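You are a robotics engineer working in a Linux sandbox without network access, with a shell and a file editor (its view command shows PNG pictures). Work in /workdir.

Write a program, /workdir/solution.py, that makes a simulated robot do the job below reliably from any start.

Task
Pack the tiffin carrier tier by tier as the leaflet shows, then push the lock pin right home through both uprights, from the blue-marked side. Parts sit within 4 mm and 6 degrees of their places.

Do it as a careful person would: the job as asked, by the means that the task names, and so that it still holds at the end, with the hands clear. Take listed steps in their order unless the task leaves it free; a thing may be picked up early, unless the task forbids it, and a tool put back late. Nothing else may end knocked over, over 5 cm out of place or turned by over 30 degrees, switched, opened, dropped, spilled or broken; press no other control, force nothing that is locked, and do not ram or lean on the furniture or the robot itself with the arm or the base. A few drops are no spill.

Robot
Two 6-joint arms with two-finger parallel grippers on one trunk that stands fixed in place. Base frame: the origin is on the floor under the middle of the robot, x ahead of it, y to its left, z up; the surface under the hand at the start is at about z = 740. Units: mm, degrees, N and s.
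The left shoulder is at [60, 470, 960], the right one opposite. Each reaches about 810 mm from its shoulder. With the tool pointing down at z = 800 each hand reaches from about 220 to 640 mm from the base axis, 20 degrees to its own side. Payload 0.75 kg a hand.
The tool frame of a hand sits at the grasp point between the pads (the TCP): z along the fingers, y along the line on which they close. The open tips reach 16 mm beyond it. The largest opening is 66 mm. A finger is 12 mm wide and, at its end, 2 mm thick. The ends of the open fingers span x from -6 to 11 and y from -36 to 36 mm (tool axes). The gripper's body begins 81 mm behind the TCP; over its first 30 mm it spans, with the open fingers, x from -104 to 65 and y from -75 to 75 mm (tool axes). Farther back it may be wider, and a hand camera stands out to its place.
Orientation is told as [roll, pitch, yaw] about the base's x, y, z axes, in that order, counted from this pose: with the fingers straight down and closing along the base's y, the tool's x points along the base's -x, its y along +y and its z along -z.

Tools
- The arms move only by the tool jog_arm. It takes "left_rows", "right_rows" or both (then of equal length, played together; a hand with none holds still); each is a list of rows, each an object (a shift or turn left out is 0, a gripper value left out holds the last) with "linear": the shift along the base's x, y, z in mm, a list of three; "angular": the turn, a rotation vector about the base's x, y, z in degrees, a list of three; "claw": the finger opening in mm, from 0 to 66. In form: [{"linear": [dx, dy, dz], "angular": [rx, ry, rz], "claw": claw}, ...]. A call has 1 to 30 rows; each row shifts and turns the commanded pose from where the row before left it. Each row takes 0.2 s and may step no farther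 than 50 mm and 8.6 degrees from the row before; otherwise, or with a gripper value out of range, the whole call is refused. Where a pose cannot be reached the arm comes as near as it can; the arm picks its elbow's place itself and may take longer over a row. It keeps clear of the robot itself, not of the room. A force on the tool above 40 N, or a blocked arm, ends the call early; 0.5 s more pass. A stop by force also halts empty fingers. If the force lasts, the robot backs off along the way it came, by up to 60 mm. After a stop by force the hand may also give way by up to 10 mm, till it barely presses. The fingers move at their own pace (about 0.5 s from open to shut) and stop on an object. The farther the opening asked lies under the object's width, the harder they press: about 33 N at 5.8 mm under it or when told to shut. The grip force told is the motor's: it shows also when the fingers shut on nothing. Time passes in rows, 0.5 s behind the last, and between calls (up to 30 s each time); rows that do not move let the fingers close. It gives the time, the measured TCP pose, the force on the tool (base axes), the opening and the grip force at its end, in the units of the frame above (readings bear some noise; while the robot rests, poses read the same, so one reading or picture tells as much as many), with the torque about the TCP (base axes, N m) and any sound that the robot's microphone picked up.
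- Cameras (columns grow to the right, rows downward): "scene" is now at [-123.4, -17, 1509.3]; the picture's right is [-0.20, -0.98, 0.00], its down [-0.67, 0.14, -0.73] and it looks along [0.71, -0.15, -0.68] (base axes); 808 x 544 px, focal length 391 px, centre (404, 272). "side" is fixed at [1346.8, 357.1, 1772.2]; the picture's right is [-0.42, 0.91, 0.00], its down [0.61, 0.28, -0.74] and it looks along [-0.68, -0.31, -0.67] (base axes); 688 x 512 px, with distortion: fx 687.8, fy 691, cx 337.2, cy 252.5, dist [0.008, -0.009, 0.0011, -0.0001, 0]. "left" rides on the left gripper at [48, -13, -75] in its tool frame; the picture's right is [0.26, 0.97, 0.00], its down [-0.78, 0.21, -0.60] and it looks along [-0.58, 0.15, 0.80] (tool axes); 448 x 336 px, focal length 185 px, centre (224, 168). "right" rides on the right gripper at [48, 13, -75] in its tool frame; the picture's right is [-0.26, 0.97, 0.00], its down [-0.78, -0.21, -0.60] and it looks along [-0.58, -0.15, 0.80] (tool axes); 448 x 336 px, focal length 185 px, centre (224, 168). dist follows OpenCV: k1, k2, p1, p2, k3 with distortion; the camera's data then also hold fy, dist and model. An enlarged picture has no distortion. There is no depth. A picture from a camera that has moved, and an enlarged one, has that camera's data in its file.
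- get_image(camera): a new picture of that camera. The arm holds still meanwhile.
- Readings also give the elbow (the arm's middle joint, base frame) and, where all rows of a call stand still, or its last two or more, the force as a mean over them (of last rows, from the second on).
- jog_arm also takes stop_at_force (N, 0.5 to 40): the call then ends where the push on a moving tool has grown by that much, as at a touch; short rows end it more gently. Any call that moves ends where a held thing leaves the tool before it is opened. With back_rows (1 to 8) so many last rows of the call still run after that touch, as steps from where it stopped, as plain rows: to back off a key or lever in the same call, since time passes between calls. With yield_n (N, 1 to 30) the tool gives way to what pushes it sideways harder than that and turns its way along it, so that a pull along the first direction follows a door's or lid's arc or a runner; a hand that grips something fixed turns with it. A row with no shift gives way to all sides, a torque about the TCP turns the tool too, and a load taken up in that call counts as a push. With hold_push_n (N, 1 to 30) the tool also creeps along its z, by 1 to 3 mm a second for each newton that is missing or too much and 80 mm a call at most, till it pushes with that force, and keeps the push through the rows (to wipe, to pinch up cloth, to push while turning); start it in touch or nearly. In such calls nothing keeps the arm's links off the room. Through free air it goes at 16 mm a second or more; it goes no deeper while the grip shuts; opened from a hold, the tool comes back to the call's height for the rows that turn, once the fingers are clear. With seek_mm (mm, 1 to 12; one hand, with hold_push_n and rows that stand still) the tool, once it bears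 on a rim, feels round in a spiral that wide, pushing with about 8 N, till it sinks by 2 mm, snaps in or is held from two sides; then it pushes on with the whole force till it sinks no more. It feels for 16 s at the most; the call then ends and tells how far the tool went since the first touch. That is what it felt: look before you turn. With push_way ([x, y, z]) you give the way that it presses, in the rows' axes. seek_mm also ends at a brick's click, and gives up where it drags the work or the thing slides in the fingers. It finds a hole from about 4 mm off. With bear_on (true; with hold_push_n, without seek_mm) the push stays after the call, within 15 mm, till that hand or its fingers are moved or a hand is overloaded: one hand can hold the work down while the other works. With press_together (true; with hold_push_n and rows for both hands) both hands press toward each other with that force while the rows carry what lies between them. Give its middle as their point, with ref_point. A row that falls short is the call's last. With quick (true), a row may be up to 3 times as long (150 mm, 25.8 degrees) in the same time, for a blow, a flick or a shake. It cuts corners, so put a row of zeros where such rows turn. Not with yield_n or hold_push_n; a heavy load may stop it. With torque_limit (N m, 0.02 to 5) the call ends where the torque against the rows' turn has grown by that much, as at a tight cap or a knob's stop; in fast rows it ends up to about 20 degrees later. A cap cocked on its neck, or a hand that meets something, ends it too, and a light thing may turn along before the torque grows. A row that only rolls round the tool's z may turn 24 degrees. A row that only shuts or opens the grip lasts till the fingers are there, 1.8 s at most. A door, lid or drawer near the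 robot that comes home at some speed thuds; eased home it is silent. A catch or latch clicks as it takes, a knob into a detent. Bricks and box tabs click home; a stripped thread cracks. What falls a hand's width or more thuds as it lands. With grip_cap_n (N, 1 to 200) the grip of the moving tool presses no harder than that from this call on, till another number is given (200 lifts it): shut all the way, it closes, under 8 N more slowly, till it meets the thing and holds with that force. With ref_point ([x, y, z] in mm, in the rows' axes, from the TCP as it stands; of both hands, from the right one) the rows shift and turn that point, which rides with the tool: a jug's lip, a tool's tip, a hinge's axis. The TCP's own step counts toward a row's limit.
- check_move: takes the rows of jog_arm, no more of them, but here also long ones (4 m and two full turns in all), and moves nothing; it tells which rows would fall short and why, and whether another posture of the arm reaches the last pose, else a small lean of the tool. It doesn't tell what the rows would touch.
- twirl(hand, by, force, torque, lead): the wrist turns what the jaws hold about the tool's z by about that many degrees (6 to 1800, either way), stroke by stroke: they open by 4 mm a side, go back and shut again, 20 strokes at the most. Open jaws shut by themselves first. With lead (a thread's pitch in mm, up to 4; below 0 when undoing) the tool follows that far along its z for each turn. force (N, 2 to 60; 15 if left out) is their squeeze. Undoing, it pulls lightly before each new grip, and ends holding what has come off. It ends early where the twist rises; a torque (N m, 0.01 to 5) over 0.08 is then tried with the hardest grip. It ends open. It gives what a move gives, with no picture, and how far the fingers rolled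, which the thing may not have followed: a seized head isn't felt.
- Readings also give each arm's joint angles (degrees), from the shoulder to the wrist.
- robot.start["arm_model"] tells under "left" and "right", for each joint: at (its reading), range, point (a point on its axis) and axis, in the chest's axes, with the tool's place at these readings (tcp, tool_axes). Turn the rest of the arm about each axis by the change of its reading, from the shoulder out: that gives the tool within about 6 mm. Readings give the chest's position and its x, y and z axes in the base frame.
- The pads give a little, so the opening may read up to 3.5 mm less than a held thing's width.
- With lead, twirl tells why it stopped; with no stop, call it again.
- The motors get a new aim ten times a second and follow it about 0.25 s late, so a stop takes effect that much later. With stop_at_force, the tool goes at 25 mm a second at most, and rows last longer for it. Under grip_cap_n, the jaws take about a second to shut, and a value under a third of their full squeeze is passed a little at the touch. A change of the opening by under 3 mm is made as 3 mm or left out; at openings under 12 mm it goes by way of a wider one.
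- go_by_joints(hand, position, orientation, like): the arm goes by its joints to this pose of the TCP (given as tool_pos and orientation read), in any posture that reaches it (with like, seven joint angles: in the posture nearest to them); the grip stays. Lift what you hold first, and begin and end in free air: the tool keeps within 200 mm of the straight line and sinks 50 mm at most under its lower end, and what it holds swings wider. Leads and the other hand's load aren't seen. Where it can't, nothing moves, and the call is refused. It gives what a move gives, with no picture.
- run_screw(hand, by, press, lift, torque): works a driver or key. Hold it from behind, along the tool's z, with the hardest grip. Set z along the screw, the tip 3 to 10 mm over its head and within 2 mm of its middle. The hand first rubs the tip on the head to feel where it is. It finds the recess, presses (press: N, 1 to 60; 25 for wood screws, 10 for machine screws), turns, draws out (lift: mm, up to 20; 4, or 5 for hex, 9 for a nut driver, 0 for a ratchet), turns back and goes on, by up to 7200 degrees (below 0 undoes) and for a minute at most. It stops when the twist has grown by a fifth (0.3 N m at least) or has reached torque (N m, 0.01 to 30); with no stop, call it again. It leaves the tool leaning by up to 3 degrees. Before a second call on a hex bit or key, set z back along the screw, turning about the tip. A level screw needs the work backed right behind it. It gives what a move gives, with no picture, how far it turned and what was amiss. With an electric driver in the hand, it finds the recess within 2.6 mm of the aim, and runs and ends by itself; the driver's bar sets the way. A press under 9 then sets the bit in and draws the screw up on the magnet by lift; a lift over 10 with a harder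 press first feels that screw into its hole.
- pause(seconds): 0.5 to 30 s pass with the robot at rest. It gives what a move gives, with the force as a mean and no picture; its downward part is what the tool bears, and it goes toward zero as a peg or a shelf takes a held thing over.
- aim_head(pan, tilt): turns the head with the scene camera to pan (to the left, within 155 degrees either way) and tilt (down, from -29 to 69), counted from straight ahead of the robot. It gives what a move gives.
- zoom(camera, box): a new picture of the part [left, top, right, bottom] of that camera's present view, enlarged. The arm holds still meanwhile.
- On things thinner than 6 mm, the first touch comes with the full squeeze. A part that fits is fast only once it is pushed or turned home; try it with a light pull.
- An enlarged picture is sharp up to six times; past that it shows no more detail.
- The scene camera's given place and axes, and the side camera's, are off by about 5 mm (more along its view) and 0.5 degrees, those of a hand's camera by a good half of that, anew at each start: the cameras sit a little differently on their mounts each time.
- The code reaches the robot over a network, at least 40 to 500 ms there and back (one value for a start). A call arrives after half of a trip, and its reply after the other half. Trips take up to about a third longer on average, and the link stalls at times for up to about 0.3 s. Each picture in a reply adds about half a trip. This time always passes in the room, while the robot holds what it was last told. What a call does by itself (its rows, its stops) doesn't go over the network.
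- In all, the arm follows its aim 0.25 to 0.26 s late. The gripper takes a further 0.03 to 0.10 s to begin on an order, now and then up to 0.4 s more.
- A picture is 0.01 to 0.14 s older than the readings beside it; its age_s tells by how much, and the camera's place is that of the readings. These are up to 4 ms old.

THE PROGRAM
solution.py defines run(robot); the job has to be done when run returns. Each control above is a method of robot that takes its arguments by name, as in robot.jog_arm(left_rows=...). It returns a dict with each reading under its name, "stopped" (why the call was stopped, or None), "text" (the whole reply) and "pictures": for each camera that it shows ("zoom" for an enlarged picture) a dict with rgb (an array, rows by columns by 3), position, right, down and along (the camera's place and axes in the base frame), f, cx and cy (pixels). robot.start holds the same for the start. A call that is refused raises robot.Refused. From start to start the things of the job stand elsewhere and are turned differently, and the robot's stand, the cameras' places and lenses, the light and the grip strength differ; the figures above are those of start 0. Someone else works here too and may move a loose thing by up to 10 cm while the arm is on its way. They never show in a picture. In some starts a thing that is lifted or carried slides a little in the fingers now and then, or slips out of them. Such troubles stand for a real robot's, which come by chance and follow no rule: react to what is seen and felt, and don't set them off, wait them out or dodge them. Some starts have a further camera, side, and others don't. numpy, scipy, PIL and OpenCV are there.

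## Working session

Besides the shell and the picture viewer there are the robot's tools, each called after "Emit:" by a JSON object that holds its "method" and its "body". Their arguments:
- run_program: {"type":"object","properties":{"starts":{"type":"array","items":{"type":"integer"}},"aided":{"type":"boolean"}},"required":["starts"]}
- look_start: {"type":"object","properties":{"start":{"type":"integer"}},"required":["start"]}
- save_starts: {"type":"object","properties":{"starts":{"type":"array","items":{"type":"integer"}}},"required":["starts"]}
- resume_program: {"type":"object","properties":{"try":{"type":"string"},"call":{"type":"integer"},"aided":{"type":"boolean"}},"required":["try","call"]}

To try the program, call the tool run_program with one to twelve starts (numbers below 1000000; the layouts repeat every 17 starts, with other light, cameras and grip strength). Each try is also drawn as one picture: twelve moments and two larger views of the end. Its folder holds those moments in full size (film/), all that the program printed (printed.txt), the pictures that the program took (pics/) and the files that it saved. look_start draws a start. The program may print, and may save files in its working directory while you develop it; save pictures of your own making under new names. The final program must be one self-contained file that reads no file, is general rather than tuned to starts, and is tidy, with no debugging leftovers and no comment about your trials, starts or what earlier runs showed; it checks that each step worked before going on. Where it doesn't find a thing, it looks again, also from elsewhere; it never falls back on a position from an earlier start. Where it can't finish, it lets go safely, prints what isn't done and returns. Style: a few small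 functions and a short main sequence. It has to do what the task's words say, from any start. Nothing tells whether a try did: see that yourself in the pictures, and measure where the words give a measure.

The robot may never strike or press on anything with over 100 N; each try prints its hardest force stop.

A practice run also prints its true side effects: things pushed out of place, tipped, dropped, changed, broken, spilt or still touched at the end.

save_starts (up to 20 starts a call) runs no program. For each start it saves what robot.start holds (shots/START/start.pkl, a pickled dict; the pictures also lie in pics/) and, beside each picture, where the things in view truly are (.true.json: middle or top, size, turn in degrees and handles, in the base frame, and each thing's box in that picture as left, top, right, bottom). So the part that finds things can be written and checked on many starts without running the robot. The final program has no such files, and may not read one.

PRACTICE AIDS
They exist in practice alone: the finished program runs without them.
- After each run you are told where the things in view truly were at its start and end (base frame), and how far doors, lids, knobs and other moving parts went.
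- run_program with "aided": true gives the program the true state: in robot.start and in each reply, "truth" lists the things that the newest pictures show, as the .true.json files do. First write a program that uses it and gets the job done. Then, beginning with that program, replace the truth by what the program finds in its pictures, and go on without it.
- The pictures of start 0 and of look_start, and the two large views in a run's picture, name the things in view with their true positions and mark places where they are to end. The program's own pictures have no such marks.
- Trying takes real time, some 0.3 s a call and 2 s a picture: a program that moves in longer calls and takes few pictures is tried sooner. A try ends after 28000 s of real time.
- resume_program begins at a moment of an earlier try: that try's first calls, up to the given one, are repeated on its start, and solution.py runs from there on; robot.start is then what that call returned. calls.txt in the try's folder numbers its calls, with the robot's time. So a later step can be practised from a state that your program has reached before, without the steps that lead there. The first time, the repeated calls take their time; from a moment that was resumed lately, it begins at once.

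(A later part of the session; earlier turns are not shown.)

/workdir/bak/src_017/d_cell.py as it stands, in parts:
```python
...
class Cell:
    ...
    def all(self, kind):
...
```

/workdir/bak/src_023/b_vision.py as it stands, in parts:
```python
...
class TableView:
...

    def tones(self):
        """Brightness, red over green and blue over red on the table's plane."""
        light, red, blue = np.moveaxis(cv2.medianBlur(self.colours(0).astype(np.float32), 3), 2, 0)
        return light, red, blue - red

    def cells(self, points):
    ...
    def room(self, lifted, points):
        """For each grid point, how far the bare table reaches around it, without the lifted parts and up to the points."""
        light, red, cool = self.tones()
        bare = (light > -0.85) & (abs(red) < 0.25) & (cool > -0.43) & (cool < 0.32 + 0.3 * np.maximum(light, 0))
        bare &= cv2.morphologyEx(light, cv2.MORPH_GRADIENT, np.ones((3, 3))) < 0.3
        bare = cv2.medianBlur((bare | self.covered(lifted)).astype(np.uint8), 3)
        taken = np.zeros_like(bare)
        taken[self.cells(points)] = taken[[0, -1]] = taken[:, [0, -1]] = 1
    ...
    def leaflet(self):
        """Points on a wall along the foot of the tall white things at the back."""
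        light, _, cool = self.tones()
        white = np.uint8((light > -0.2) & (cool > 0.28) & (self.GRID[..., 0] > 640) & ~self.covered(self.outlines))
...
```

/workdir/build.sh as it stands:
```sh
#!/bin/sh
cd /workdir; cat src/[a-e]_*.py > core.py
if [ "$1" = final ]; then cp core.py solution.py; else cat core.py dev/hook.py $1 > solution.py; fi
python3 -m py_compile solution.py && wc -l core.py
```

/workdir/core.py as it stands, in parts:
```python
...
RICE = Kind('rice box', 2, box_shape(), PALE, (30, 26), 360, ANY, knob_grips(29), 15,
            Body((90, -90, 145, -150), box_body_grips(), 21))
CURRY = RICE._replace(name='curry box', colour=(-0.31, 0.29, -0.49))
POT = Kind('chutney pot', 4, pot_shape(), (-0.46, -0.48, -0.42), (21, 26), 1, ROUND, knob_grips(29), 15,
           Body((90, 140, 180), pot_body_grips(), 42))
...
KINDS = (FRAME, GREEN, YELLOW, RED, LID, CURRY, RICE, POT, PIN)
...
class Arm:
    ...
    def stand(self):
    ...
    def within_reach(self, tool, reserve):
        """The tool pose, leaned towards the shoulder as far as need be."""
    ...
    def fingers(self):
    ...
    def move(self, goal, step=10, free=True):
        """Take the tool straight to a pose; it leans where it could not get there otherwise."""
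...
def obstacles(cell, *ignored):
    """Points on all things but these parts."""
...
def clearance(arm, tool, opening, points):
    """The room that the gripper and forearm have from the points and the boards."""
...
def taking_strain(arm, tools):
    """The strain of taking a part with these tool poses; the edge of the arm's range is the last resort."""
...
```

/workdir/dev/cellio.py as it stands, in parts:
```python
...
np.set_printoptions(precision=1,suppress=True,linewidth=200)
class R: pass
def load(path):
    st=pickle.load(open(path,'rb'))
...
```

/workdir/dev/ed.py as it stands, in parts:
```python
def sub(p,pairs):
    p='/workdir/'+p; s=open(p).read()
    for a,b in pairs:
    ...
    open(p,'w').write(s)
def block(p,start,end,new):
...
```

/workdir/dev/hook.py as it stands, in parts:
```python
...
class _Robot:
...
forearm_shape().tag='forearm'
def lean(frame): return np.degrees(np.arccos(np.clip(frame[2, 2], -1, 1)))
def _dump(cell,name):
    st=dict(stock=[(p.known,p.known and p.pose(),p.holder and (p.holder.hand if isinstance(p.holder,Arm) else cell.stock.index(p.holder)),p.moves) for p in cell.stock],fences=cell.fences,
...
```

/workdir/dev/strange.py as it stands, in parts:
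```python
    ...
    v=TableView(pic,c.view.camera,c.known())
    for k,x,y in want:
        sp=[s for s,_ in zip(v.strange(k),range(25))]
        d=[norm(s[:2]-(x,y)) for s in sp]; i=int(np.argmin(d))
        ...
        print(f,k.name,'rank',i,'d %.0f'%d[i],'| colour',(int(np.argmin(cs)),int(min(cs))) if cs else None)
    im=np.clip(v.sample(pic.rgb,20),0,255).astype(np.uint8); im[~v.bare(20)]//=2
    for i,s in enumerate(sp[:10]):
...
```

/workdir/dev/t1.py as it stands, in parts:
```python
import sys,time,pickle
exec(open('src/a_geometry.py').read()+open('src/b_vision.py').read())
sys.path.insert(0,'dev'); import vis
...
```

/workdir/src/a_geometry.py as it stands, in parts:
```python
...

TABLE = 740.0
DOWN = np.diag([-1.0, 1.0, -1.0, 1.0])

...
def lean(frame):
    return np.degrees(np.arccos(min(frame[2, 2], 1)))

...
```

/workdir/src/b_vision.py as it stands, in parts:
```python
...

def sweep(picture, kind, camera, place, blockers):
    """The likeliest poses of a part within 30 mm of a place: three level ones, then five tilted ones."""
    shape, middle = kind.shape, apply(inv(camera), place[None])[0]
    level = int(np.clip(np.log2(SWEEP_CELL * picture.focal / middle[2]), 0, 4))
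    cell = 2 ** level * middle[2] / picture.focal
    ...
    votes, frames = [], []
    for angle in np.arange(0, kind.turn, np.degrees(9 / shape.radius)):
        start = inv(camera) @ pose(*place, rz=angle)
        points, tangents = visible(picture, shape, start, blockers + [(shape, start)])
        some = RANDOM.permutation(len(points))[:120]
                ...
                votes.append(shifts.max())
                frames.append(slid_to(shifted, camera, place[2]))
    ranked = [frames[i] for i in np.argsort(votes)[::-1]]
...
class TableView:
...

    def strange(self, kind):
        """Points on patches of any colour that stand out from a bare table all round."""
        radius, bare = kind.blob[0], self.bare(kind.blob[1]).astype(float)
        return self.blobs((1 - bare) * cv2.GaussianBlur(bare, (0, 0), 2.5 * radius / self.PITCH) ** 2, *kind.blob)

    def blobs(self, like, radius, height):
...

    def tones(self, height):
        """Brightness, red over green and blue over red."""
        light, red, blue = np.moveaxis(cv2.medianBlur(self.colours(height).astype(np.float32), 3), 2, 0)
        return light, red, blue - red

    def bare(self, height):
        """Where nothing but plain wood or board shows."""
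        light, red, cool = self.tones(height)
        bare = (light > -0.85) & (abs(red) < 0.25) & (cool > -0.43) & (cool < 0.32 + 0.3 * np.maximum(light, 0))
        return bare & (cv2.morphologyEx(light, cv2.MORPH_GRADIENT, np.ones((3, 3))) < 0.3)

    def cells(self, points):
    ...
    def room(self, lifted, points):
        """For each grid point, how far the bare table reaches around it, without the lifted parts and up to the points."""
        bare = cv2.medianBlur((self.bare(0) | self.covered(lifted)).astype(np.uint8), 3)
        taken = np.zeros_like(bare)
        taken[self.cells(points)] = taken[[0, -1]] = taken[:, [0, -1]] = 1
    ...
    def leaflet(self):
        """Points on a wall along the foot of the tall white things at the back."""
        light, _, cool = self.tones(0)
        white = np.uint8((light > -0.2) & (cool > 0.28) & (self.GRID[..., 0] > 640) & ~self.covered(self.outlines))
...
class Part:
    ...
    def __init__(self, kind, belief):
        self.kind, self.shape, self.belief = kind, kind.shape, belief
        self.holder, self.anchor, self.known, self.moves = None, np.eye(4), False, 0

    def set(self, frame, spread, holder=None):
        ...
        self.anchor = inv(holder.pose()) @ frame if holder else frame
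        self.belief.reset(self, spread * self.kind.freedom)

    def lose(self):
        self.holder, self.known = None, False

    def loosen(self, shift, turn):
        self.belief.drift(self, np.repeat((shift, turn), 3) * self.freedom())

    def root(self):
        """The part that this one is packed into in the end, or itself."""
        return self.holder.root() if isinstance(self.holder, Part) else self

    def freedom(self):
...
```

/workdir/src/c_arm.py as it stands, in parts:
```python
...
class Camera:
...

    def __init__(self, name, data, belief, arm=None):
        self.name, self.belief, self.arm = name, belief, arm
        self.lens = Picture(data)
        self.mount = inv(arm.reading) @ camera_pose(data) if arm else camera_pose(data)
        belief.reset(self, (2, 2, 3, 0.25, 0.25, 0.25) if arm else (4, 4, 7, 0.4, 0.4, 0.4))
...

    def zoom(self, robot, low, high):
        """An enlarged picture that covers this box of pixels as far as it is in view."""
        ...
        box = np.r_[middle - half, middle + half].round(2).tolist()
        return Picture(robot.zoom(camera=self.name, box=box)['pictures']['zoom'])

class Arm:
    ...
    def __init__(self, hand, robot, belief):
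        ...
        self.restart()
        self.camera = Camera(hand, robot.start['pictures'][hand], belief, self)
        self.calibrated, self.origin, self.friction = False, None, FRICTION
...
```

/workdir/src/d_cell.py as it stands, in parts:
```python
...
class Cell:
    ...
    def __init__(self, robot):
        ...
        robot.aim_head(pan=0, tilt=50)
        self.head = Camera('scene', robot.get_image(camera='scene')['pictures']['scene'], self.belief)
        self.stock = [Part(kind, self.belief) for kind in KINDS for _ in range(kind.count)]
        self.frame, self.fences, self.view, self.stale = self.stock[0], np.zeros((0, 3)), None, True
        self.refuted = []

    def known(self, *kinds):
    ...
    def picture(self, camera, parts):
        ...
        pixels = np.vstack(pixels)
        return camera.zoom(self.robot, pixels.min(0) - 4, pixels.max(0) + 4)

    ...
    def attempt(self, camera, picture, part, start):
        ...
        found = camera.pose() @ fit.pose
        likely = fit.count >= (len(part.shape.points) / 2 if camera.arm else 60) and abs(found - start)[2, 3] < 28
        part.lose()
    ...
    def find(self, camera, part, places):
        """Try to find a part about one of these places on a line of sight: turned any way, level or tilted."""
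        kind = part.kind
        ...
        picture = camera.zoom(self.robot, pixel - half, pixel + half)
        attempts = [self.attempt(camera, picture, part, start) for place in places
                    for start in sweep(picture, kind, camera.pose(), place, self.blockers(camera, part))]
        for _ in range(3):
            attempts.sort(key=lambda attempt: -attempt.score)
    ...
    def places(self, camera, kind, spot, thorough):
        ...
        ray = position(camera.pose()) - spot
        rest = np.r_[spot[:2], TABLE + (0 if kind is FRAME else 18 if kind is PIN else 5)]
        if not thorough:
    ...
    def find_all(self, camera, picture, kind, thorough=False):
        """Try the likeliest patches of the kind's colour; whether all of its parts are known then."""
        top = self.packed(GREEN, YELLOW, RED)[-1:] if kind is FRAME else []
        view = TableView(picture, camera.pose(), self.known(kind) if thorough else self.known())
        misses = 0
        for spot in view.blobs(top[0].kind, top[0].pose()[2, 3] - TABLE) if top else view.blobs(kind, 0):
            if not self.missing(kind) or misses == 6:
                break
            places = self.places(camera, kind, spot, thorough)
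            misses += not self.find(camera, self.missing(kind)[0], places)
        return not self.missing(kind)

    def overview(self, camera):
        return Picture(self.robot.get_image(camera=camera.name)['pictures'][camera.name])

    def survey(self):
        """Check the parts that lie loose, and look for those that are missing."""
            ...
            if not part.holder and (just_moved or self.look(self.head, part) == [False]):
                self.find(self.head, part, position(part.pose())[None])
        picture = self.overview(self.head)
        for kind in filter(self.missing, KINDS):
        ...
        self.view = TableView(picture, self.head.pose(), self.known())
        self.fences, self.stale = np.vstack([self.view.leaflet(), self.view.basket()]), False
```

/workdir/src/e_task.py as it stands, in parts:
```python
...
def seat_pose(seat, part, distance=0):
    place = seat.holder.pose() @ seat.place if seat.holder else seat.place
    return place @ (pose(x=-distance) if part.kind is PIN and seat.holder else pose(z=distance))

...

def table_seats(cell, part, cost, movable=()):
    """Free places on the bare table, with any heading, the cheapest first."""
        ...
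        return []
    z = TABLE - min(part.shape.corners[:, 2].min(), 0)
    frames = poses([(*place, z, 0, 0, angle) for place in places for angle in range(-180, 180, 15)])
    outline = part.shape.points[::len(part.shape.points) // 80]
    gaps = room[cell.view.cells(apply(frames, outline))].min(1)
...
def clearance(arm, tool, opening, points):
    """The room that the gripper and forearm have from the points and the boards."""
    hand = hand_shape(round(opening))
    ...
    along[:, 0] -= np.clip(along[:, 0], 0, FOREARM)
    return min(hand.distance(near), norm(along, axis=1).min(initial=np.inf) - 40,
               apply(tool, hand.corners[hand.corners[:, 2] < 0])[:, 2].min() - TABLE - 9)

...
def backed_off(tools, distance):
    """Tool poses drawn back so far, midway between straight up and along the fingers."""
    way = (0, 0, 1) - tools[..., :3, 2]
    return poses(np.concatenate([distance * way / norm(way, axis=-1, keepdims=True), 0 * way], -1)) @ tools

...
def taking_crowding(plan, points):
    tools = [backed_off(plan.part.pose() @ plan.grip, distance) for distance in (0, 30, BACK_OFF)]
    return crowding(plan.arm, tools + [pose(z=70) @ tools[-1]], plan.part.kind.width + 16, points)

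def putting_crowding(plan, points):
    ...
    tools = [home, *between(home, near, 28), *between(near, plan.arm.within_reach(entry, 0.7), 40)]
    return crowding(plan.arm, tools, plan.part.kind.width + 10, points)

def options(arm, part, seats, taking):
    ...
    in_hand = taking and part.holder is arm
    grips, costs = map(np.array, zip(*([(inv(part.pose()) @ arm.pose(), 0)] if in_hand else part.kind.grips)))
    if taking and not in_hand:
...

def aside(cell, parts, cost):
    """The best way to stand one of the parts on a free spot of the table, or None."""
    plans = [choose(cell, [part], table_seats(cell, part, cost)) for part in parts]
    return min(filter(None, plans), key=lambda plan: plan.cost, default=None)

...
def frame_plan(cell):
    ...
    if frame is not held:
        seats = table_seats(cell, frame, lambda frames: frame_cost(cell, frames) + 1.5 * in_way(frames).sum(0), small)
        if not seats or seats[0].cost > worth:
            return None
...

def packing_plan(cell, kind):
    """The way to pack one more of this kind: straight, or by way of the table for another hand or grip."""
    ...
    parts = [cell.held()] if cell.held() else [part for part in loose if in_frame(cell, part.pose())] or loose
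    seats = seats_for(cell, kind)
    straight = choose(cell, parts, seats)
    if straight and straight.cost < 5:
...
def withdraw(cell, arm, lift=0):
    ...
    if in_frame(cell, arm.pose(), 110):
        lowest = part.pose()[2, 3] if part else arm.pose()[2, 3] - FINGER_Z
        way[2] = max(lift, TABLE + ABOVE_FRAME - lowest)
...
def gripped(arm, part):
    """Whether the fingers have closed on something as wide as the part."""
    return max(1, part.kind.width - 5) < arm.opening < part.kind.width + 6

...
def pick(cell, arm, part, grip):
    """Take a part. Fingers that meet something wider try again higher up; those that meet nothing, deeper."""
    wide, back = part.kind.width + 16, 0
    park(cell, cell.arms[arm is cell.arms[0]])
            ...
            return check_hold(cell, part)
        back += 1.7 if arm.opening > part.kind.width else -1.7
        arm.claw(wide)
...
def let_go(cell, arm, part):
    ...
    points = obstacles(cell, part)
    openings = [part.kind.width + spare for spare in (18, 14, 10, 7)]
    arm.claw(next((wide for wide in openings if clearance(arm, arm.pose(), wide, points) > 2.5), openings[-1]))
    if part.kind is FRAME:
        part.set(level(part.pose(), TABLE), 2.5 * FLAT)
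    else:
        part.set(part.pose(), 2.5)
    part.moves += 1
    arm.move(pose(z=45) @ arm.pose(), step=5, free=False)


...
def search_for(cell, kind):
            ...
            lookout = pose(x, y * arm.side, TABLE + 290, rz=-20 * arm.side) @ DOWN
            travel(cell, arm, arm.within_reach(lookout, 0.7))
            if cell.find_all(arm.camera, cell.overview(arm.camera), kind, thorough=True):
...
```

View /tmp/v.png

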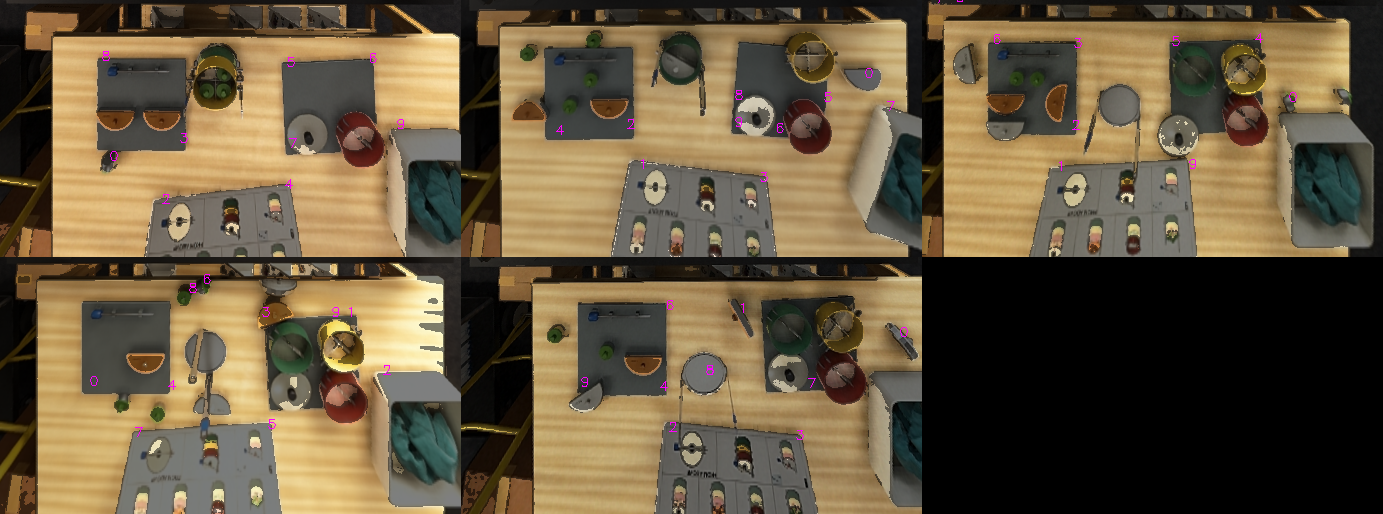

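```bash
cd /workdir && python3 - <<'E'
import sys; sys.path.insert(0,'dev')
from ed import *
sub('src/b_vision.py',[
('''    def strange(self, kind):
        """Points on patches of any colour that stand out from a bare table all round."""
        radius, bare = kind.blob[0], self.bare(kind.blob[1]).astype(float)
        return self.blobs((1 - bare) * cv2.GaussianBlur(bare, (0, 0), 2.5 * radius / self.PITCH) ** 2, *kind.blob)
''','''    def strange(self, kind, earlier):
        """Points on patches of any colour that stand out from their surroundings and from an earlier view."""
        now = self.colours(kind.blob[1])
        around = cv2.medianBlur(np.uint8(np.clip(50 * now + 150, 0, 255)), 41) / 50 - 3
        stands_out, changed = (np.minimum(norm((now - other) * (1, 2, 2), axis=2) / 0.6, 1) ** 2
                               for other in (around, earlier.colours(kind.blob[1])))
        return self.blobs(stands_out * (0.3 + 0.7 * changed), *kind.blob)
'''),
('''    def tones(self, height):
        """Brightness, red over green and blue over red."""
        light, red, blue = np.moveaxis(cv2.medianBlur(self.colours(height).astype(np.float32), 3), 2, 0)
        return light, red, blue - red

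    def bare(self, height):
        """Where nothing but plain wood or board shows."""
        light, red, cool = self.tones(height)
        bare = (light > -0.85) & (abs(red) < 0.25) & (cool > -0.43) & (cool < 0.32 + 0.3 * np.maximum(light, 0))
        return bare & (cv2.morphologyEx(light, cv2.MORPH_GRADIENT, np.ones((3, 3))) < 0.3)
''','''    def tones(self):
        """Brightness, red over green and blue over red on the table's plane."""
        light, red, blue = np.moveaxis(cv2.medianBlur(self.colours(0).astype(np.float32), 3), 2, 0)
        return light, red, blue - red
'''),
('''        bare = cv2.medianBlur((self.bare(0) | self.covered(lifted)).astype(np.uint8), 3)
''','''        light, red, cool = self.tones()
        bare = (light > -0.85) & (abs(red) < 0.25) & (cool > -0.43) & (cool < 0.32 + 0.3 * np.maximum(light, 0))
        bare &= cv2.morphologyEx(light, cv2.MORPH_GRADIENT, np.ones((3, 3))) < 0.3
        bare = cv2.medianBlur((bare | self.covered(lifted)).astype(np.uint8), 3)
'''),
("light, _, cool = self.tones(0)","light, _, cool = self.tones()"),
])
sub('dev/strange.py',[("    for k,x,y in want:","    first=load(sorted(glob.glob('/workdir/runs/'+f.split('/')[0]+'/cell*.pkl'))[0]).view\n    for k,x,y in want:"),("v.strange(k)","v.strange(k,first)"),("; im[~v.bare(20)]//=2","")])
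E
./build.sh; python3 dev/strange.py
```

```text
1657 core.py
023_start35/cell0439 chutney pot rank 0 d 26 | colour (0, 368)
019_start10/cell0315 rice box rank 0 d 22 | colour (0, 15)
024_start0/cell0021 chutney pot rank 0 d 8 | colour (0, 18)
024_start0/cell0021 chutney pot rank 3 d 13 | colour (2, 16)
024_start3/cell0025 rice box rank 2 d 21 | colour (4, 5)
024_start3/cell0025 chutney pot rank 1 d 12 | colour (1, 8)
024_start3/cell0025 curry box rank 0 d 8 | colour (0, 3)
024_start8/cell0022 rice box rank 0 d 14 | colour (6, 27)
024_start8/cell0022 curry box rank 1 d 18 | colour (9, 6)
```

```bash
cd /workdir && python3 - <<'E'
import sys; sys.path.insert(0,'dev')
from ed import *
sub('src/b_vision.py',[
('''def sweep(picture, kind, camera, place, blockers):
    """The likeliest poses of a part within 30 mm of a place: three level ones, then five tilted ones."""
    shape, middle = kind.shape, apply(inv(camera), place[None])[0]
''','''def sweep(picture, kind, camera, place, rest, blockers):
    """The likeliest poses of a part that rests so within 30 mm of a place: three level ones, then five tilted ones."""
    shape, resting, middle = kind.shape, kind.shape.resting(rest), apply(inv(camera), place[None])[0]
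'''),
('''    for angle in np.arange(0, kind.turn, np.degrees(9 / shape.radius)):
        start = inv(camera) @ pose(*place, rz=angle)
''','''    for angle in np.arange(0, 360 if rest else kind.turn, np.degrees(9 / shape.radius)):
        start = inv(camera) @ pose(*place, rz=angle) @ resting
'''),
("slid_to(shifted, camera, place[2])","slid_to(shifted, camera, place[2] + resting[2, 3])"),
('''        self.holder, self.anchor, self.known, self.moves = None, np.eye(4), False, 0
''','''        self.holder, self.anchor, self.known, self.fallen, self.moves = None, np.eye(4), False, False, 0
'''),
('''        self.belief.reset(self, spread * self.kind.freedom)
''','''        self.belief.reset(self, spread * self.kind.freedom)
        if not holder:
            self.fallen = bool(self.kind.body) and lean(frame) > 55

    def handle(self):
        """What tells the grips and the width that the part is taken with."""
        return self.kind.body if self.fallen else self.kind

    def foot(self):
        """The point under the part's origin at the height of its lowest corner."""
        return np.r_[position(self.pose())[:2], apply(self.pose(), self.shape.corners)[:, 2].min()]
'''),
])
sub('src/a_geometry.py',[("np.arccos(min(frame[2, 2], 1))","np.arccos(np.clip(frame[2, 2], -1, 1))"),
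("TABLE = 740.0\n","TABLE, TRUNK_X = 740.0, 60.0\n")])
sub('dev/hook.py',[("def lean(frame): return np.degrees(np.arccos(np.clip(frame[2, 2], -1, 1)))\n","")])
sub('src/d_cell.py',[
("        self.refuted = []\n","        self.refuted, self.first_view = [], None\n"),
("(len(part.shape.points) / 2 if camera.arm else 60)","(0.4 * len(part.shape.points) if camera.arm else 60)"),
('''turned any way, level or tilted."""''','''turned any way, tilted or fallen."""'''),
('''        attempts = [self.attempt(camera, picture, part, start) for place in places
                    for start in sweep(picture, kind, camera.pose(), place, self.blockers(camera, part))]
''','''        rests = (0, *kind.body.rests) if kind.body and self.first_view else (0,)
        attempts = [self.attempt(camera, picture, part, start) for place, rest in product(places, rests)
                    for start in sweep(picture, kind, camera.pose(), place, rest, self.blockers(camera, part))]
'''),
("(0 if kind is FRAME else 18 if kind is PIN else 5)","(0 if kind is FRAME else 5)"),
('''        """Try the likeliest patches of the kind's colour; whether all of its parts are known then."""
''','''        """Try the likeliest patches, coloured or strange; whether all parts of the kind are known then."""
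'''),
('''        misses = 0
        for spot in view.blobs(top[0].kind, top[0].pose()[2, 3] - TABLE) if top else view.blobs(kind, 0):
            if not self.missing(kind) or misses == 6:
                break
            places = self.places(camera, kind, spot, thorough)
            misses += not self.find(camera, self.missing(kind)[0], places)
        return''','''        coloured = view.coloured(top[0].kind, top[0].pose()[2, 3] - TABLE) if top else view.coloured(kind, 0)
        for spots in (view.strange(kind, self.first_view) if self.first_view and not thorough else (), coloured):
            misses = 0
            for spot in spots:
                if not self.missing(kind) or misses == (6 if spots is coloured else 3):
                    break
                misses += not self.find(camera, self.missing(kind)[0], self.places(camera, kind, spot, thorough))
        return'''),
("position(part.pose())[None])","part.foot()[None])"),
("        self.fences, self.stale = np","        self.first_view = self.first_view or self.view\n        self.fences, self.stale = np"),
])
sub('src/e_task.py',[
("    return place @ (pose(x=-distance) if part.kind is PIN and seat.holder else pose(z=distance))",
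 "    return place @ pose(x=-distance) if part.kind is PIN and seat.holder else pose(z=distance) @ place"),
("def table_seats(cell, part, cost, movable=()):","def table_seats(cell, part, cost, rest=0, movable=()):"),
('''    z = TABLE - min(part.shape.corners[:, 2].min(), 0)
    frames = poses([(*place, z, 0, 0, angle) for place in places for angle in range(-180, 180, 15)])
''','''    frames = poses([(*place, TABLE, 0, 0, angle) for place in places for angle in range(-180, 180, 15)])
    frames = frames @ part.shape.resting(rest)
'''),
('''from the points and the boards."""''','''from the points, the boards and the robot's trunk."""'''),
('''    return min(hand.distance(near), norm(along, axis=1).min(initial=np.inf) - 40,
               apply(tool, hand.corners[hand.corners[:, 2] < 0])[:, 2].min() - TABLE - 9)''',
'''    x, _, z = apply(tool, hand.corners[hand.corners[:, 2] < 0]).min(0)
    return min(hand.distance(near), norm(along, axis=1).min(initial=np.inf) - 40, z - TABLE - 9, x - TRUNK_X)'''),
('''midway between straight up and along the fingers."""
    way = (0, 0, 1) - tools[..., :3, 2]
''','''midway between straight up and along the fingers, in the plane of the pads."""
    way = (0, 0, 1) - tools[..., :3, 2] - tools[..., 2:3, 1] * tools[..., :3, 1]
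'''),
("plan.part.kind.width + 16, points)","plan.part.handle().width + 16, points)"),
("plan.part.kind.width + 10, points)","plan.part.handle().width + 10, points)"),
("if in_hand else part.kind.grips)))","if in_hand else part.handle().grips)))"),
('''def aside(cell, parts, cost):
    """The best way to stand one of the parts on a free spot of the table, or None."""
    plans = [choose(cell, [part], table_seats(cell, part, cost)) for part in parts]
''','''def aside(cell, parts, cost, rests=(0,)):
    """The best way to put one of the parts on a free spot of the table, or None."""
    plans = [choose(cell, [part], table_seats(cell, part, cost, rest)) for part, rest in product(parts, rests)]
'''),
("1.5 * in_way(frames).sum(0), small)","1.5 * in_way(frames).sum(0),\n                            movable=small)"),
('''def packing_plan(cell, kind):''','''def righting_plan(cell, parts):
    """The way to tip a fallen part until it sinks onto its foot, or else to lay it with its knob towards an arm."""
    def cost(frames):
        middle, knob = (np.array([apart(frames @ pose(z=z), arm.stand()) for arm in cell.arms]) for z in (0, 100))
        return (((middle - 430) / 80) ** 2 + (knob - middle + 100) / 40).min(0)

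    return aside(cell, parts, cost, (38, -38)) or aside(cell, parts, cost, (90, -90))


def packing_plan(cell, kind):'''),
('''    seats = seats_for(cell, kind)
    straight''','''    if all(part.fallen for part in parts):
        return righting_plan(cell, parts)
    parts, seats = [part for part in parts if not part.fallen], seats_for(cell, kind)
    straight'''),
("lowest = part.pose()[2, 3] if part","lowest = part.foot()[2] if part"),
("    return max(1, part.kind.width - 5) < arm.opening < part.kind.width + 6","    width = part.handle().width\n    return max(1, width - 5) < arm.opening < width + 6"),
("wide, back = part.kind.width + 16, 0","wide, back = part.handle().width + 16, 0"),
("arm.opening > part.kind.width else","arm.opening > part.handle().width else"),
("[part.kind.width + spare for","[part.handle().width + spare for"),
('''    if part.kind is FRAME:
        part.set(level(part.pose(), TABLE), 2.5 * FLAT)
    else:
        part.set(part.pose(), 2.5)
    part.moves += 1
    arm.move(pose(z=45) @ arm.pose(), step=5, free=False)
''','''    clear = backed_off(arm.pose(), 45) if part.fallen else pose(z=45) @ arm.pose()
    if part.kind is FRAME or part.fallen and lean(part.pose()) < 55:
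        part.set(level(part.pose(), TABLE), (6 if part.fallen else 2.5) * FLAT)
    else:
        part.set(part.pose(), 2.5)
    part.moves += 1
    arm.move(clear, step=5, free=False)
'''),
("travel(cell, arm, arm.within_reach(lookout, 0.7))","travel(cell, arm, arm.within_reach(lookout, 0.7), opening=60)"),
])
E
cat > dev/right.py <<'E'


def _run(robot):
    cell = Cell(robot)
    for arm in cell.arms:
        park(cell, arm)
    cell.survey()
    cell.stale = True
    for k in range(24):
        try:
            if cell.stale:
                regroup(cell)
            fallen = [cell.held()] if cell.held() else [p for p in cell.known() if p.fallen]
            if not fallen:
                break
            plan = righting_plan(cell, fallen)
            _log('PLAN', _pl(plan), plan and lean(plan.seat.place))
            if not plan:
                _dump(cell, 'cell%04d.pkl' % _S['n']); print('no plan')
                if not cell.held(): break
                unload(cell, cell.held())
            elif not plan.part.holder:
                pick(cell, plan.arm, plan.part, plan.grip)
            else:
                set_down(cell, plan.arm, plan.part, plan.seat)
        except Trouble as t:
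            print('T', t); cell.stale = True
    stand_clear(cell)
    print([(p.kind.name, p.known and round(lean(p.pose()))) for p in cell.stock if p.kind.body])
E
./build.sh dev/right.py; tail -2 runs/024_start0/calls.txt runs/024_start3/calls.txt runs/024_start8/calls.txt
```

```text
1684 core.pytail: option used in invalid context -- 2
```

```bash
cd /workdir && python3 - <<'E'
import sys; sys.path.insert(0,'dev')
from ed import *
sub('src/d_cell.py',[("""        for spots in (view.strange(kind, self.first_view) if self.first_view and not thorough else (), coloured):
""","""        strange = view.strange(kind, self.first_view) if kind.body and self.first_view and not thorough else ()
        for spots in (strange, coloured):
""")])
sub('dev/right.py',[("    cell.survey()\n    cell.stale = True\n","""    picture = cell.overview(cell.head)
    for kind in KINDS:
        if not kind.body:
            cell.find_all(cell.head, picture, kind)
    cell.first_view = TableView(picture, cell.head.pose(), [])
    for kind in (CURRY, RICE, POT):
        cell.find_all(cell.head, picture, kind)
""")])
E
./build.sh dev/right.py; for s in 0 3 8; do tail -n1 runs/024_start$s/calls.txt; done
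```

```text
1685 core.py
82 233.5 s zoom
110 276.7 s get_image
114 250.9 s zoom
```

Emit:
{"method": "resume_program", "body": {"try": "024_start0", "call": 80, "aided": true}}

```text
start 0: the program ran to its end; ended at 232 s after 0 calls; force stops 0; side effects: none; picture: runs/025_start0/film.png
truly, at the start (base frame, mm): tiffin frame middle [528.0, -103.0, 829.0], turned -121.0 degrees; green tier middle [397.0, 118.0, 773.0], turned 47.0 degrees; rice box middle [398.0, -572.0, 757.0], turned -169.0 degrees; rice box middle [584.0, -439.0, 766.0], turned -90.0 degrees; yellow tier middle [392.0, 264.0, 773.0], turned -43.0 degrees; chutney pot middle [352.0, -58.0, 757.0], turned 2.0 degrees; chutney pot middle [429.0, -345.0, 766.0], turned 83.0 degrees; chutney pot middle [427.0, -406.0, 766.0], turned -90.0 degrees; chutney pot middle [354.0, -163.0, 757.0], turned -118.0 degrees; red tier middle [538.0, 269.0, 773.0], turned 47.0 degrees; curry box middle [548.0, -328.0, 766.0], turned 169.0 degrees; curry box middle [504.0, -439.0, 766.0], turned -90.0 degrees; tiffin lid middle [609.0, 77.0, 762.0], turned -172.0 degrees; lock pin middle [363.0, -372.0, 761.0], turned 93.0 degrees; pot board middle [475.0, -370.0, 750.0], turned -90.0 degrees; tier board middle [468.0, 194.0, 744.0], turned -88.0 degrees
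truly, at the end (base frame, mm): tiffin frame middle [528.0, -103.0, 829.0], turned -121.0 degrees; green tier middle [397.0, 118.0, 773.0], turned 47.0 degrees; rice box middle [398.0, -572.0, 757.0], turned -169.0 degrees; rice box middle [584.0, -439.0, 766.0], turned -90.0 degrees; yellow tier middle [392.0, 264.0, 773.0], turned -43.0 degrees; chutney pot middle [497.0, 410.0, 761.0], turned -156.0 degrees; chutney pot middle [429.0, -345.0, 766.0], turned 83.0 degrees; chutney pot middle [427.0, -406.0, 766.0], turned -90.0 degrees; chutney pot middle [481.0, 575.0, 761.0], turned 10.0 degrees; red tier middle [538.0, 269.0, 773.0], turned 47.0 degrees; curry box middle [497.0, -292.0, 766.0], turned 171.0 degrees; curry box middle [504.0, -439.0, 766.0], turned -90.0 degrees; tiffin lid middle [609.0, 77.0, 762.0], turned -172.0 degrees; lock pin middle [363.0, -372.0, 761.0], turned 89.0 degrees
ot.start['pictures'][hand], belief, self)
                               ~~~~~~~~~~~~~~~~~~~~~~~^^^^^^
KeyError: 'left'
```

```bash
cd /workdir && python3 - <<'E'
import sys; sys.path.insert(0,'dev')
from ed import *
sub('src/c_arm.py',[("""    def __init__(self, name, data, belief, arm=None):
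        self.name, self.belief, self.arm = name, belief, arm
        self.lens = Picture(data)
""","""    def __init__(self, name, robot, belief, arm=None):
        self.name, self.robot, self.belief, self.arm = name, robot, belief, arm
        data = robot.get_image(camera=name)['pictures'][name]
        self.lens = Picture(data)
"""),
("""    def zoom(self, robot, low, high):""","""    def overview(self):
        return Picture(self.robot.get_image(camera=self.name)['pictures'][self.name])

    def zoom(self, low, high):"""),
("Picture(robot.zoom(","Picture(self.robot.zoom("),
("Camera(hand, robot.start['pictures'][hand], belief, self)","Camera(hand, robot, belief, self)")])
sub('src/d_cell.py',[("Camera('scene', robot.get_image(camera='scene')['pictures']['scene'], self.belief)","Camera('scene', robot, self.belief)"),
("""    def overview(self, camera):
        return Picture(self.robot.get_image(camera=camera.name)['pictures'][camera.name])

""",""),("self.overview(self.head)","self.head.overview()")])
import re
for f in ('src/d_cell.py',):
    s=open(f).read().replace('.zoom(self.robot, ','.zoom('); open(f,'w').write(s)
for f in ('src/e_task.py','dev/right.py','dev/topple.py'):
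    s=open(f).read(); s=re.sub(r'cell\.overview\(([a-z.]+)\)',r'\1.overview()',s); open(f,'w').write(s)
sub('dev/cellio.py',[("class R: pass","class R:\n    def get_image(s,camera): return s.start")])
E
grep -n "overview\|\.zoom" src/*.py dev/*.py | cut -c1-150; ./build.sh dev/right.py
```

```text
src/c_arm.py:60:    def overview(self):
src/c_arm.py:70:        return Picture(self.robot.zoom(camera=self.name, box=box)['pictures']['zoom'])
src/d_cell.py:54:        return camera.zoom(pixels.min(0) - 4, pixels.max(0) + 4)
src/d_cell.py:90:        picture = arm.camera.zoom(pixels.min(0) - 15, pixels.max(0) + 15)
src/d_cell.py:112:        picture = camera.zoom(pixel - half, pixel + half)
src/d_cell.py:179:        picture = self.head.overview()
src/e_task.py:480:    if cell.find_all(cell.head, cell.head.overview(), kind, thorough=True):
src/e_task.py:486:            if cell.find_all(arm.camera, arm.camera.overview(), kind, thorough=True):
dev/blobb.py:4:def overviews():
dev/blobb.py:18:    for run,P,cam,truth in overviews():
dev/e1.py:11:        if claw==66 or yaw==0: b.zoom_at(P+[0,0,90],80,tag=f'grip{yaw}')
dev/e1.py:26:        b.zoom_at(P-z*90,90,tag='side')
dev/e2.py:14:        b.zoom_at(P-z*70,72,tag='side')
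dev/e5.py:18:    b.move(h,np.r_[u[:2],905]); b.call('get_image',camera=h); b.zoom_at(np.r_[c[:2],830],90)
dev/e5.py:20:    b.move(h,np.r_[u[:2],945],step=10); fr(); b.zoom_at(np.r_[c[:2],850],90); b.call('get_image',camera=h)
dev/e5.py:22:    b.move(h,np.r_[u2[:2],945],rz(-80)@R,step=10); fr(); b.zoom_at(np.r_[c2[:2],850],90)
dev/findb.py:27:    cam=object.__new__(Camera); cam.name='scene'; cam.belief=c.belief; cam.arm=None; cam.mount=r['cam']; cam.lens=P; cam.zoom=lambda *
dev/right.py:7:    picture = cell.head.overview()
dev/topple.py:42:    cell.head.overview()
1686 core.py
```

Emit:
{"method": "resume_program", "body": {"try": "024_start0", "call": 80, "aided": true}}

```text
start 0: the program ran to its end; ended at 360 s after 45 calls; force stops 0; side effects: none; picture: runs/026_start0/film.png
truly, at the start (base frame, mm): tiffin frame middle [528.0, -103.0, 829.0], turned -121.0 degrees; green tier middle [397.0, 118.0, 773.0], turned 47.0 degrees; rice box middle [398.0, -572.0, 757.0], turned -169.0 degrees; rice box middle [584.0, -439.0, 766.0], turned -90.0 degrees; yellow tier middle [392.0, 264.0, 773.0], turned -43.0 degrees; chutney pot middle [352.0, -58.0, 757.0], turned 2.0 degrees; chutney pot middle [429.0, -345.0, 766.0], turned 83.0 degrees; chutney pot middle [427.0, -406.0, 766.0], turned -90.0 degrees; chutney pot middle [354.0, -163.0, 757.0], turned -118.0 degrees; red tier middle [538.0, 269.0, 773.0], turned 47.0 degrees; curry box middle [548.0, -328.0, 766.0], turned 169.0 degrees; curry box middle [504.0, -439.0, 766.0], turned -90.0 degrees; tiffin lid middle [609.0, 77.0, 762.0], turned -172.0 degrees; lock pin middle [363.0, -372.0, 761.0], turned 93.0 degrees; pot board middle [475.0, -370.0, 750.0], turned -90.0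 degrees; tier board middle [468.0, 194.0, 744.0], turned -88.0 degrees
truly, at the end (base frame, mm): tiffin frame middle [528.0, -103.0, 829.0], turned -121.0 degrees; green tier middle [397.0, 118.0, 773.0], turned 47.0 degrees; rice box middle [398.0, -572.0, 757.0], turned -169.0 degrees; rice box middle [584.0, -439.0, 766.0], turned -90.0 degrees; yellow tier middle [392.0, 264.0, 773.0], turned -43.0 degrees; chutney pot middle [497.0, 410.0, 761.0], turned -156.0 degrees; chutney pot middle [429.0, -345.0, 766.0], turned 83.0 degrees; chutney pot middle [427.0, -406.0, 766.0], turned -90.0 degrees; chutney pot middle [481.0, 575.0, 761.0], turned 10.0 degrees; red tier middle [538.0, 269.0, 773.0], turned 47.0 degrees; curry box middle [497.0, -292.0, 766.0], turned 171.0 degrees; curry box middle [504.0, -439.0, 766.0], turned -90.0 degrees; tiffin lid middle [609.0, 77.0, 762.0], turned -172.0 degrees; lock pin middle [363.0, -372.0, 761.0], turned 89.0 degrees
45 no plan
45 [('curry box', 0), ('curry box', 0), ('rice box', 0), ('rice box', 0), ('chutney pot', 0), ('chutney pot', 0), ('chutney pot', 90), ('chutney pot', 170)]
```

```bash
cd /workdir && grep -v tight runs/026_start0/log.txt | cut -c1-190 | tail -52; cd runs/026_start0; python3 ../../mont.py /tmp/v.png 3 0.6 $(grep -E "pot.*True" log.txt | awk '{printf "o%04d.jpg\n",$1}' | sort -u | head -6)
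```

```text
 11  235    find scene lock pin [ 352.8 -446.9  745. ] x1 True sc 0.78 0.78 0.77 n 142 d [ -1.8 -10.9  -9.8  -0.   -7.1   6.1] err [-5.6  1.5 -4.8] h0.4 l0.0/90
 12  235    find scene curry box [531.6 -70.8 745. ] x1 False sc 0.44 0.43 0.43 n 113 d [ 1.  -0.3  4.4  3.4 -2.9  0. ] 
 13  235    find scene curry box [531.6 -70.8 745. ] x1 False sc 0.43 0.43 0.42 n 124 d [  0.2   3.7 -16.1   4.9  -5.9   3.9] 
 14  235    find scene curry box [531.6 -70.8 745. ] x1 False sc 0.45 0.45 0.44 n 112 d [ 0.9 -0.3  5.2  3.6 -2.5  0.2] 
 15  235    find scene curry box [ 490.5 -286.6  745. ] x1 True sc 0.76 0.76 0.76 n 174 d [  3.1  -5.8   3.6 -15.8  15.7  -2.5] err [-6.6  1.9 -3.4] h-0.1 l0.0/0
 16  235    find scene curry box [ 493.4 -436.7  745. ] x1 True sc 0.77 0.77 0.77 n 174 d [ 0.2  3.2  1.2  0.2 -0.2  0.9] err [-6.9  1.8 -3.7] h-0.4 l0.0/0
 17  235    find scene rice box [ 554.8 -468.   745. ] x1 False sc 0.81 0.81 0.80 n 86 d [ 1.8  2.4 -3.1 -0.2  0.  -0.3] 
 18  235    find scene rice box [ 550.1 -248.   745. ] x1 False sc 0.50 0.45 0.43 n 111 d [ -2.1  -3.8 -11.7  -6.1   5.3  -0.4] 
 19  235    find scene rice box [ 382.8 -542.8  745. ] x1 True sc 0.81 0.81 0.81 n 175 d [-3.9  6.2 -7.3  0.   0.   0. ] err [-12.8   7.2   3.8] h-0.5 l0.0/0
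 20  235    find scene rice box [642.7 455.3 745. ] x1 False sc 0.51 0.51 0.51 n 195 d [-18.9   0.3  -0.4   0.5  -0.2  -0.1] 
 21  235    find scene rice box [ 573.7 -437.3  745. ] x1 True sc 0.69 0.69 0.69 n 174 d [-0.6 -1.   1.1  0.  -0.1 -0.1] err [-7.5  1.6 -3.5] h-0.7 l0.0/0
 22  235    find scene chutney pot [ 420.6 -342.5  745. ] x1 True sc 0.72 0.72 0.72 n 140 d [ 2.6 -1.6 -3.6  0.   0.1  0. ] err [-5.9  1.1 -4.7] h-0.0 l0.0/0
 23  235    find scene chutney pot [ 418.9 -402.4  745. ] x1 True sc 0.74 0.74 0.74 n 139 d [ 12.3   3.9   0.8  16.2 -15.9   0.1] err [-6.2  1.1 -4.6] h0.0 l0.0/0
 24  235    find scene chutney pot [ 558.7 -248.6  745. ] x1 False sc 0.35 0.35 0.35 n 93 d [-3.5 -3.9 -0.1 -0.  -0.  -0. ] 
 25  235    find scene chutney pot [ 329.1 -243.8  745. ] x1 False sc 0.36 0.36 0.36 n 148 d [ 1.   1.6  0.1 -0.  -0.   0. ] 
 26  235    find scene chutney pot [261.  573.3 745. ] x1 False sc 0.39 0.39 0.38 n 148 d [-23.  -21.4  11.2  -1.5  -0.2  -0. ] 
 27  235    find scene chutney pot [ 418.7 -403.1  745. ] x1 False sc 0.75 0.73 0.72 n 111 d [ 3.8  0.2 -2.9  0.1  0.   0. ] 
 28  235    find scene chutney pot [ 420.8 -342.9  745. ] x1 False sc 0.76 0.73 0.73 n 53 d [-3.3  6.2 -3.  15.2 15.8 -0. ] 
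 29  235    find scene chutney pot [480.4 416.3 745. ] x1 True sc 0.74 0.74 0.74 n 114 d [ -1.    0.2   9.5 -14.7  16.1  -0. ] err [-10.   -2.    4.2] h-0.0 l89.9/90
 30  235    find scene chutney pot [709.9 -79.3 745. ] x1 True sc 0.61 0.60 0.60 n 77 d [ 7.5 -5.2 -9.1 -0.   0.2 -0. ] err [289.3 267.4  -1.3] h0.0 l170.6/0
 30  235 REGROUP
 30  235 PARK
 30  235 PARK
 31  235    scene/frame True sc 0.76 n 405 d [-1.6  3.7 -4.3 -0.   0.   0.1] err [-9.6  2.3  0.5] h-0.5 l0.0/0
 32  235    scene/green tier True sc 0.83 n 297 d [-0.4  0.3  0.7  0.2  0.1 -0. ] err [-4.6  2.5 -3.8] h-0.4 l0.1/0
 33  235    scene/yellow tier True sc 0.85 n 342 d [ 0.2  0.6  0.9  0.1 -0.1  0. ] err [-3.6  2.5 -3.6] h-0.4 l0.1/0
 34  235    scene/red tier True sc 0.76 n 283 d [ 0.1  0.  -0.1  0.1  0.1 -0. ] err [-3.4  1.8 -4.1] h-0.3 l0.1/0
 35  235    scene/lid True sc 0.89 n 163 d [ 1.   0.1 -1.   0.1 -0.3 -0. ] err [-4.1  1.5 -4.2] h0.0 l0.1/0
 36  235    scene/curry box True sc 0.73 n 174 d [ 2.5 -0.7  2.9  0.1  0.  -0. ] err [-7.1  2.  -2.8] h-0.2 l0.0/0
 37  235    scene/curry box True sc 0.80 n 174 d [-0.5 -0.7  0.9  0.2 -0.2 -0.1] err [-7.2  1.7 -3.4] h-0.4 l0.0/0
 38  235    scene/rice box True sc 0.78 n 174 d [-2.6  4.1 -4.8  0.   0.1  0.1] err [-12.4   6.6   3.2] h-0.5 l0.0/0
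 39  235    scene/rice box True sc 0.67 n 174 d [-0.6 -1.1  1.3  0.1 -0.2 -0.1] err [-7.7  1.6 -3.1] h-0.6 l0.1/0
 40  235    scene/chutney pot True sc 0.71 n 140 d [ 1.4 -0.9 -2.1  0.   0.1 -0. ] err [-5.6  0.9 -5. ] h-0.0 l0.0/0
 41  235    scene/chutney pot True sc 0.74 n 139 d [ 1.8 -1.3 -2.6  0.1  0.   0. ] err [-5.9  0.9 -5. ] h0.0 l0.0/0
 42  235    scene/chutney pot True sc 0.75 n 114 d [-0.9 -0.7  0.1 -0.  -0.1 -0. ] err [-9.6 -2.   3.9] h-0.0 l89.9/90
 43  235    scene/chutney pot True sc 0.58 n 79 d [ 5.4 -3.7 -6.5  0.3 -0.1 -0. ] err [287.6 267.4   0.3] h0.0 l170.3/0
 44  235    scene/lock pin True sc 0.73 n 141 d [-1.4 -1.5 -2.4 -0.   0.2  0.3] err [-5.9  1.4 -5.1] h0.6 l0.0/90
 45  235 SURVEY missing [] fences 2028
 45  235   choose chutney pot 698 None 
 45  235   choose chutney pot 698 None 
 45  235   choose chutney pot 698 None 
 45  235   choose chutney pot 698 None 
 45  235   choose chutney pot 698 None 
 45  235   choose chutney pot 698 None 
 45  235   choose chutney pot 698 None 
 45  235   choose chutney pot 698 None 
 45  235 PLAN None None
 45  235 PRINT no plan
 45  235 PARK
 45  235 PARK
 45  235 PRINT [('curry box', 0), ('curry box', 0), ('rice box', 0), ('rice box', 0), ('chutney pot', 0), ('chutney pot', 0), ('chutney pot', 90), ('chutney pot', 170)]
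 45  235 END real 157 cpu 102
```

```bash
cd /workdir && cat > /tmp/t.py <<'E'
import sys; sys.path.insert(0,'/workdir/dev')
from cellio import *
c=load('/workdir/runs/026_start0/cell0045.pkl')
p=[p for p in c.known(POT) if p.fallen][0]; print(p.pose())
f=c.fences; f=f[norm(f[:,:2]-p.pose()[:2,3],axis=1)<150]; print(f.min(0),f.max(0))
pts=obstacles(c,p); arm=c.arms[0]
G=np.array([g for g,_ in p.handle().grips]); st=taking_strain(arm,p.pose()@G)
for g,s in zip(G,st):
    if np.isfinite(s):
        t=p.pose()@g
        print((-t[:3,2]).round(2).tolist(),t[:3,0].round(1).tolist(),'%.1f'%s,[round(clearance(arm,backed_off(t,d),58,pts)) for d in(0,30,75)])
E
python3 /tmp/t.py | head -50
```

```text
[[ -0.9   0.1  -0.4 494.3]
 [ -0.4   0.    0.9 392.4]
 [  0.1   1.    0.  764.8]
 [  0.    0.    0.    1. ]]
[523. 360. 780.] [630. 532. 850.]
[-0.4, 0.92, 0.0] [-0.1, -0.0, -1.0] 12.3 [-49, -28, 4]
[-0.37, 0.89, 0.26] [-0.2, 0.2, -1.0] 5.5 [-26, -2, 7]
[-0.31, 0.81, 0.5] [-0.3, 0.4, -0.9] 4.5 [-9, -5, 7]
[-0.23, 0.67, 0.71] [-0.3, 0.6, -0.7] 3.1 [-9, -7, 3]
[-0.14, 0.48, 0.86] [-0.4, 0.8, -0.5] 1.4 [-12, -8, 0]
[-0.04, 0.27, 0.96] [-0.4, 0.9, -0.3] 0.4 [-11, -8, -4]
[0.07, 0.03, 1.0] [-0.4, 0.9, 0.0] 0.0 [-7, -9, -2]
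[0.17, -0.21, 0.96] [-0.4, 0.9, 0.3] 0.1 [-11, -9, 0]
[0.26, -0.43, 0.86] [-0.3, 0.8, 0.5] 0.2 [-12, -7, -2]
[0.33, -0.63, 0.7] [-0.2, 0.7, 0.7] 0.5 [-10, -9, -4]
[-0.4, 0.92, 0.0] [-0.3, -0.1, -0.9] 11.9 [-52, -32, -3]
[-0.31, 0.92, 0.24] [-0.4, 0.1, -0.9] 4.7 [-30, -8, -1]
[-0.19, 0.86, 0.47] [-0.5, 0.3, -0.8] 3.5 [-9, -9, -12]
[-0.07, 0.74, 0.67] [-0.5, 0.6, -0.7] 2.2 [-9, -13, -10]
[0.06, 0.57, 0.82] [-0.5, 0.7, -0.5] 1.1 [-10, -12, -5]
[0.19, 0.37, 0.91] [-0.5, 0.9, -0.2] 0.4 [-11, -8, -5]
[0.3, 0.13, 0.94] [-0.4, 0.9, 0.0] 0.1 [-12, -7, 0]
[0.4, -0.11, 0.91] [-0.3, 0.9, 0.2] 0.0 [-12, -6, -5]
[0.46, -0.34, 0.82] [-0.2, 0.9, 0.5] 0.3 [-14, -12, -6]
[-0.43, 0.76, 0.49] [-0.1, 0.5, -0.9] 12.2 [-2, 9, 22]
[-0.4, 0.6, 0.7] [-0.2, 0.7, -0.7] 5.2 [0, 8, 23]
[-0.35, 0.39, 0.85] [-0.3, 0.8, -0.5] 2.8 [-3, 5, 17]
[-0.27, 0.17, 0.95] [-0.3, 0.9, -0.3] 0.3 [-6, -2, 15]
[-0.17, -0.07, 0.98] [-0.4, 0.9, 0.0] 0.1 [-7, -5, 11]
[-0.06, -0.31, 0.95] [-0.4, 0.9, 0.3] 0.3 [-7, -10, 5]
[0.05, -0.52, 0.85] [-0.4, 0.8, 0.5] 0.5 [-14, -10, -2]
[0.16, -0.7, 0.69] [-0.4, 0.6, 0.7] 0.7 [-16, -8, -3]
[0.26, -0.83, 0.49] [-0.3, 0.4, 0.9] 1.0 [-37, -11, -5]
[0.33, -0.63, 0.7] [0.2, -0.7, -0.7] 1.2 [-10, -9, -4]
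[0.26, -0.43, 0.86] [0.3, -0.8, -0.5] 0.9 [-12, -7, -2]
[0.17, -0.21, 0.96] [0.4, -0.9, -0.3] 0.6 [-11, -9, 0]
[0.07, 0.03, 1.0] [0.4, -0.9, -0.0] 0.4 [-7, -9, -2]
[-0.04, 0.27, 0.96] [0.4, -0.9, 0.3] 0.5 [-11, -8, -4]
[-0.14, 0.48, 0.86] [0.4, -0.8, 0.5] 1.3 [-12, -8, 0]
[-0.23, 0.67, 0.71] [0.3, -0.6, 0.7] 2.6 [-9, -7, 3]
[-0.31, 0.81, 0.5] [0.3, -0.4, 0.9] 3.7 [-35, -9, 7]
[-0.37, 0.89, 0.26] [0.2, -0.2, 1.0] 4.5 [-70, -46, -10]
[-0.4, 0.92, 0.0] [0.1, 0.0, 1.0] 11.1 [-99, -77, -46]
[0.46, -0.34, 0.82] [0.2, -0.9, -0.5] 0.7 [-14, -12, -6]
[0.4, -0.11, 0.91] [0.3, -0.9, -0.2] 0.4 [-12, -6, -5]
[0.3, 0.13, 0.94] [0.4, -0.9, -0.0] 0.4 [-12, -7, 0]
[0.19, 0.37, 0.91] [0.5, -0.9, 0.2] 0.5 [-11, -8, -5]
[0.06, 0.57, 0.82] [0.5, -0.7, 0.5] 1.0 [-10, -12, -5]
[-0.07, 0.74, 0.67] [0.5, -0.6, 0.7] 1.9 [-9, -13, -10]
[-0.19, 0.86, 0.47] [0.5, -0.3, 0.8] 3.0 [-38, -14, -12]
```

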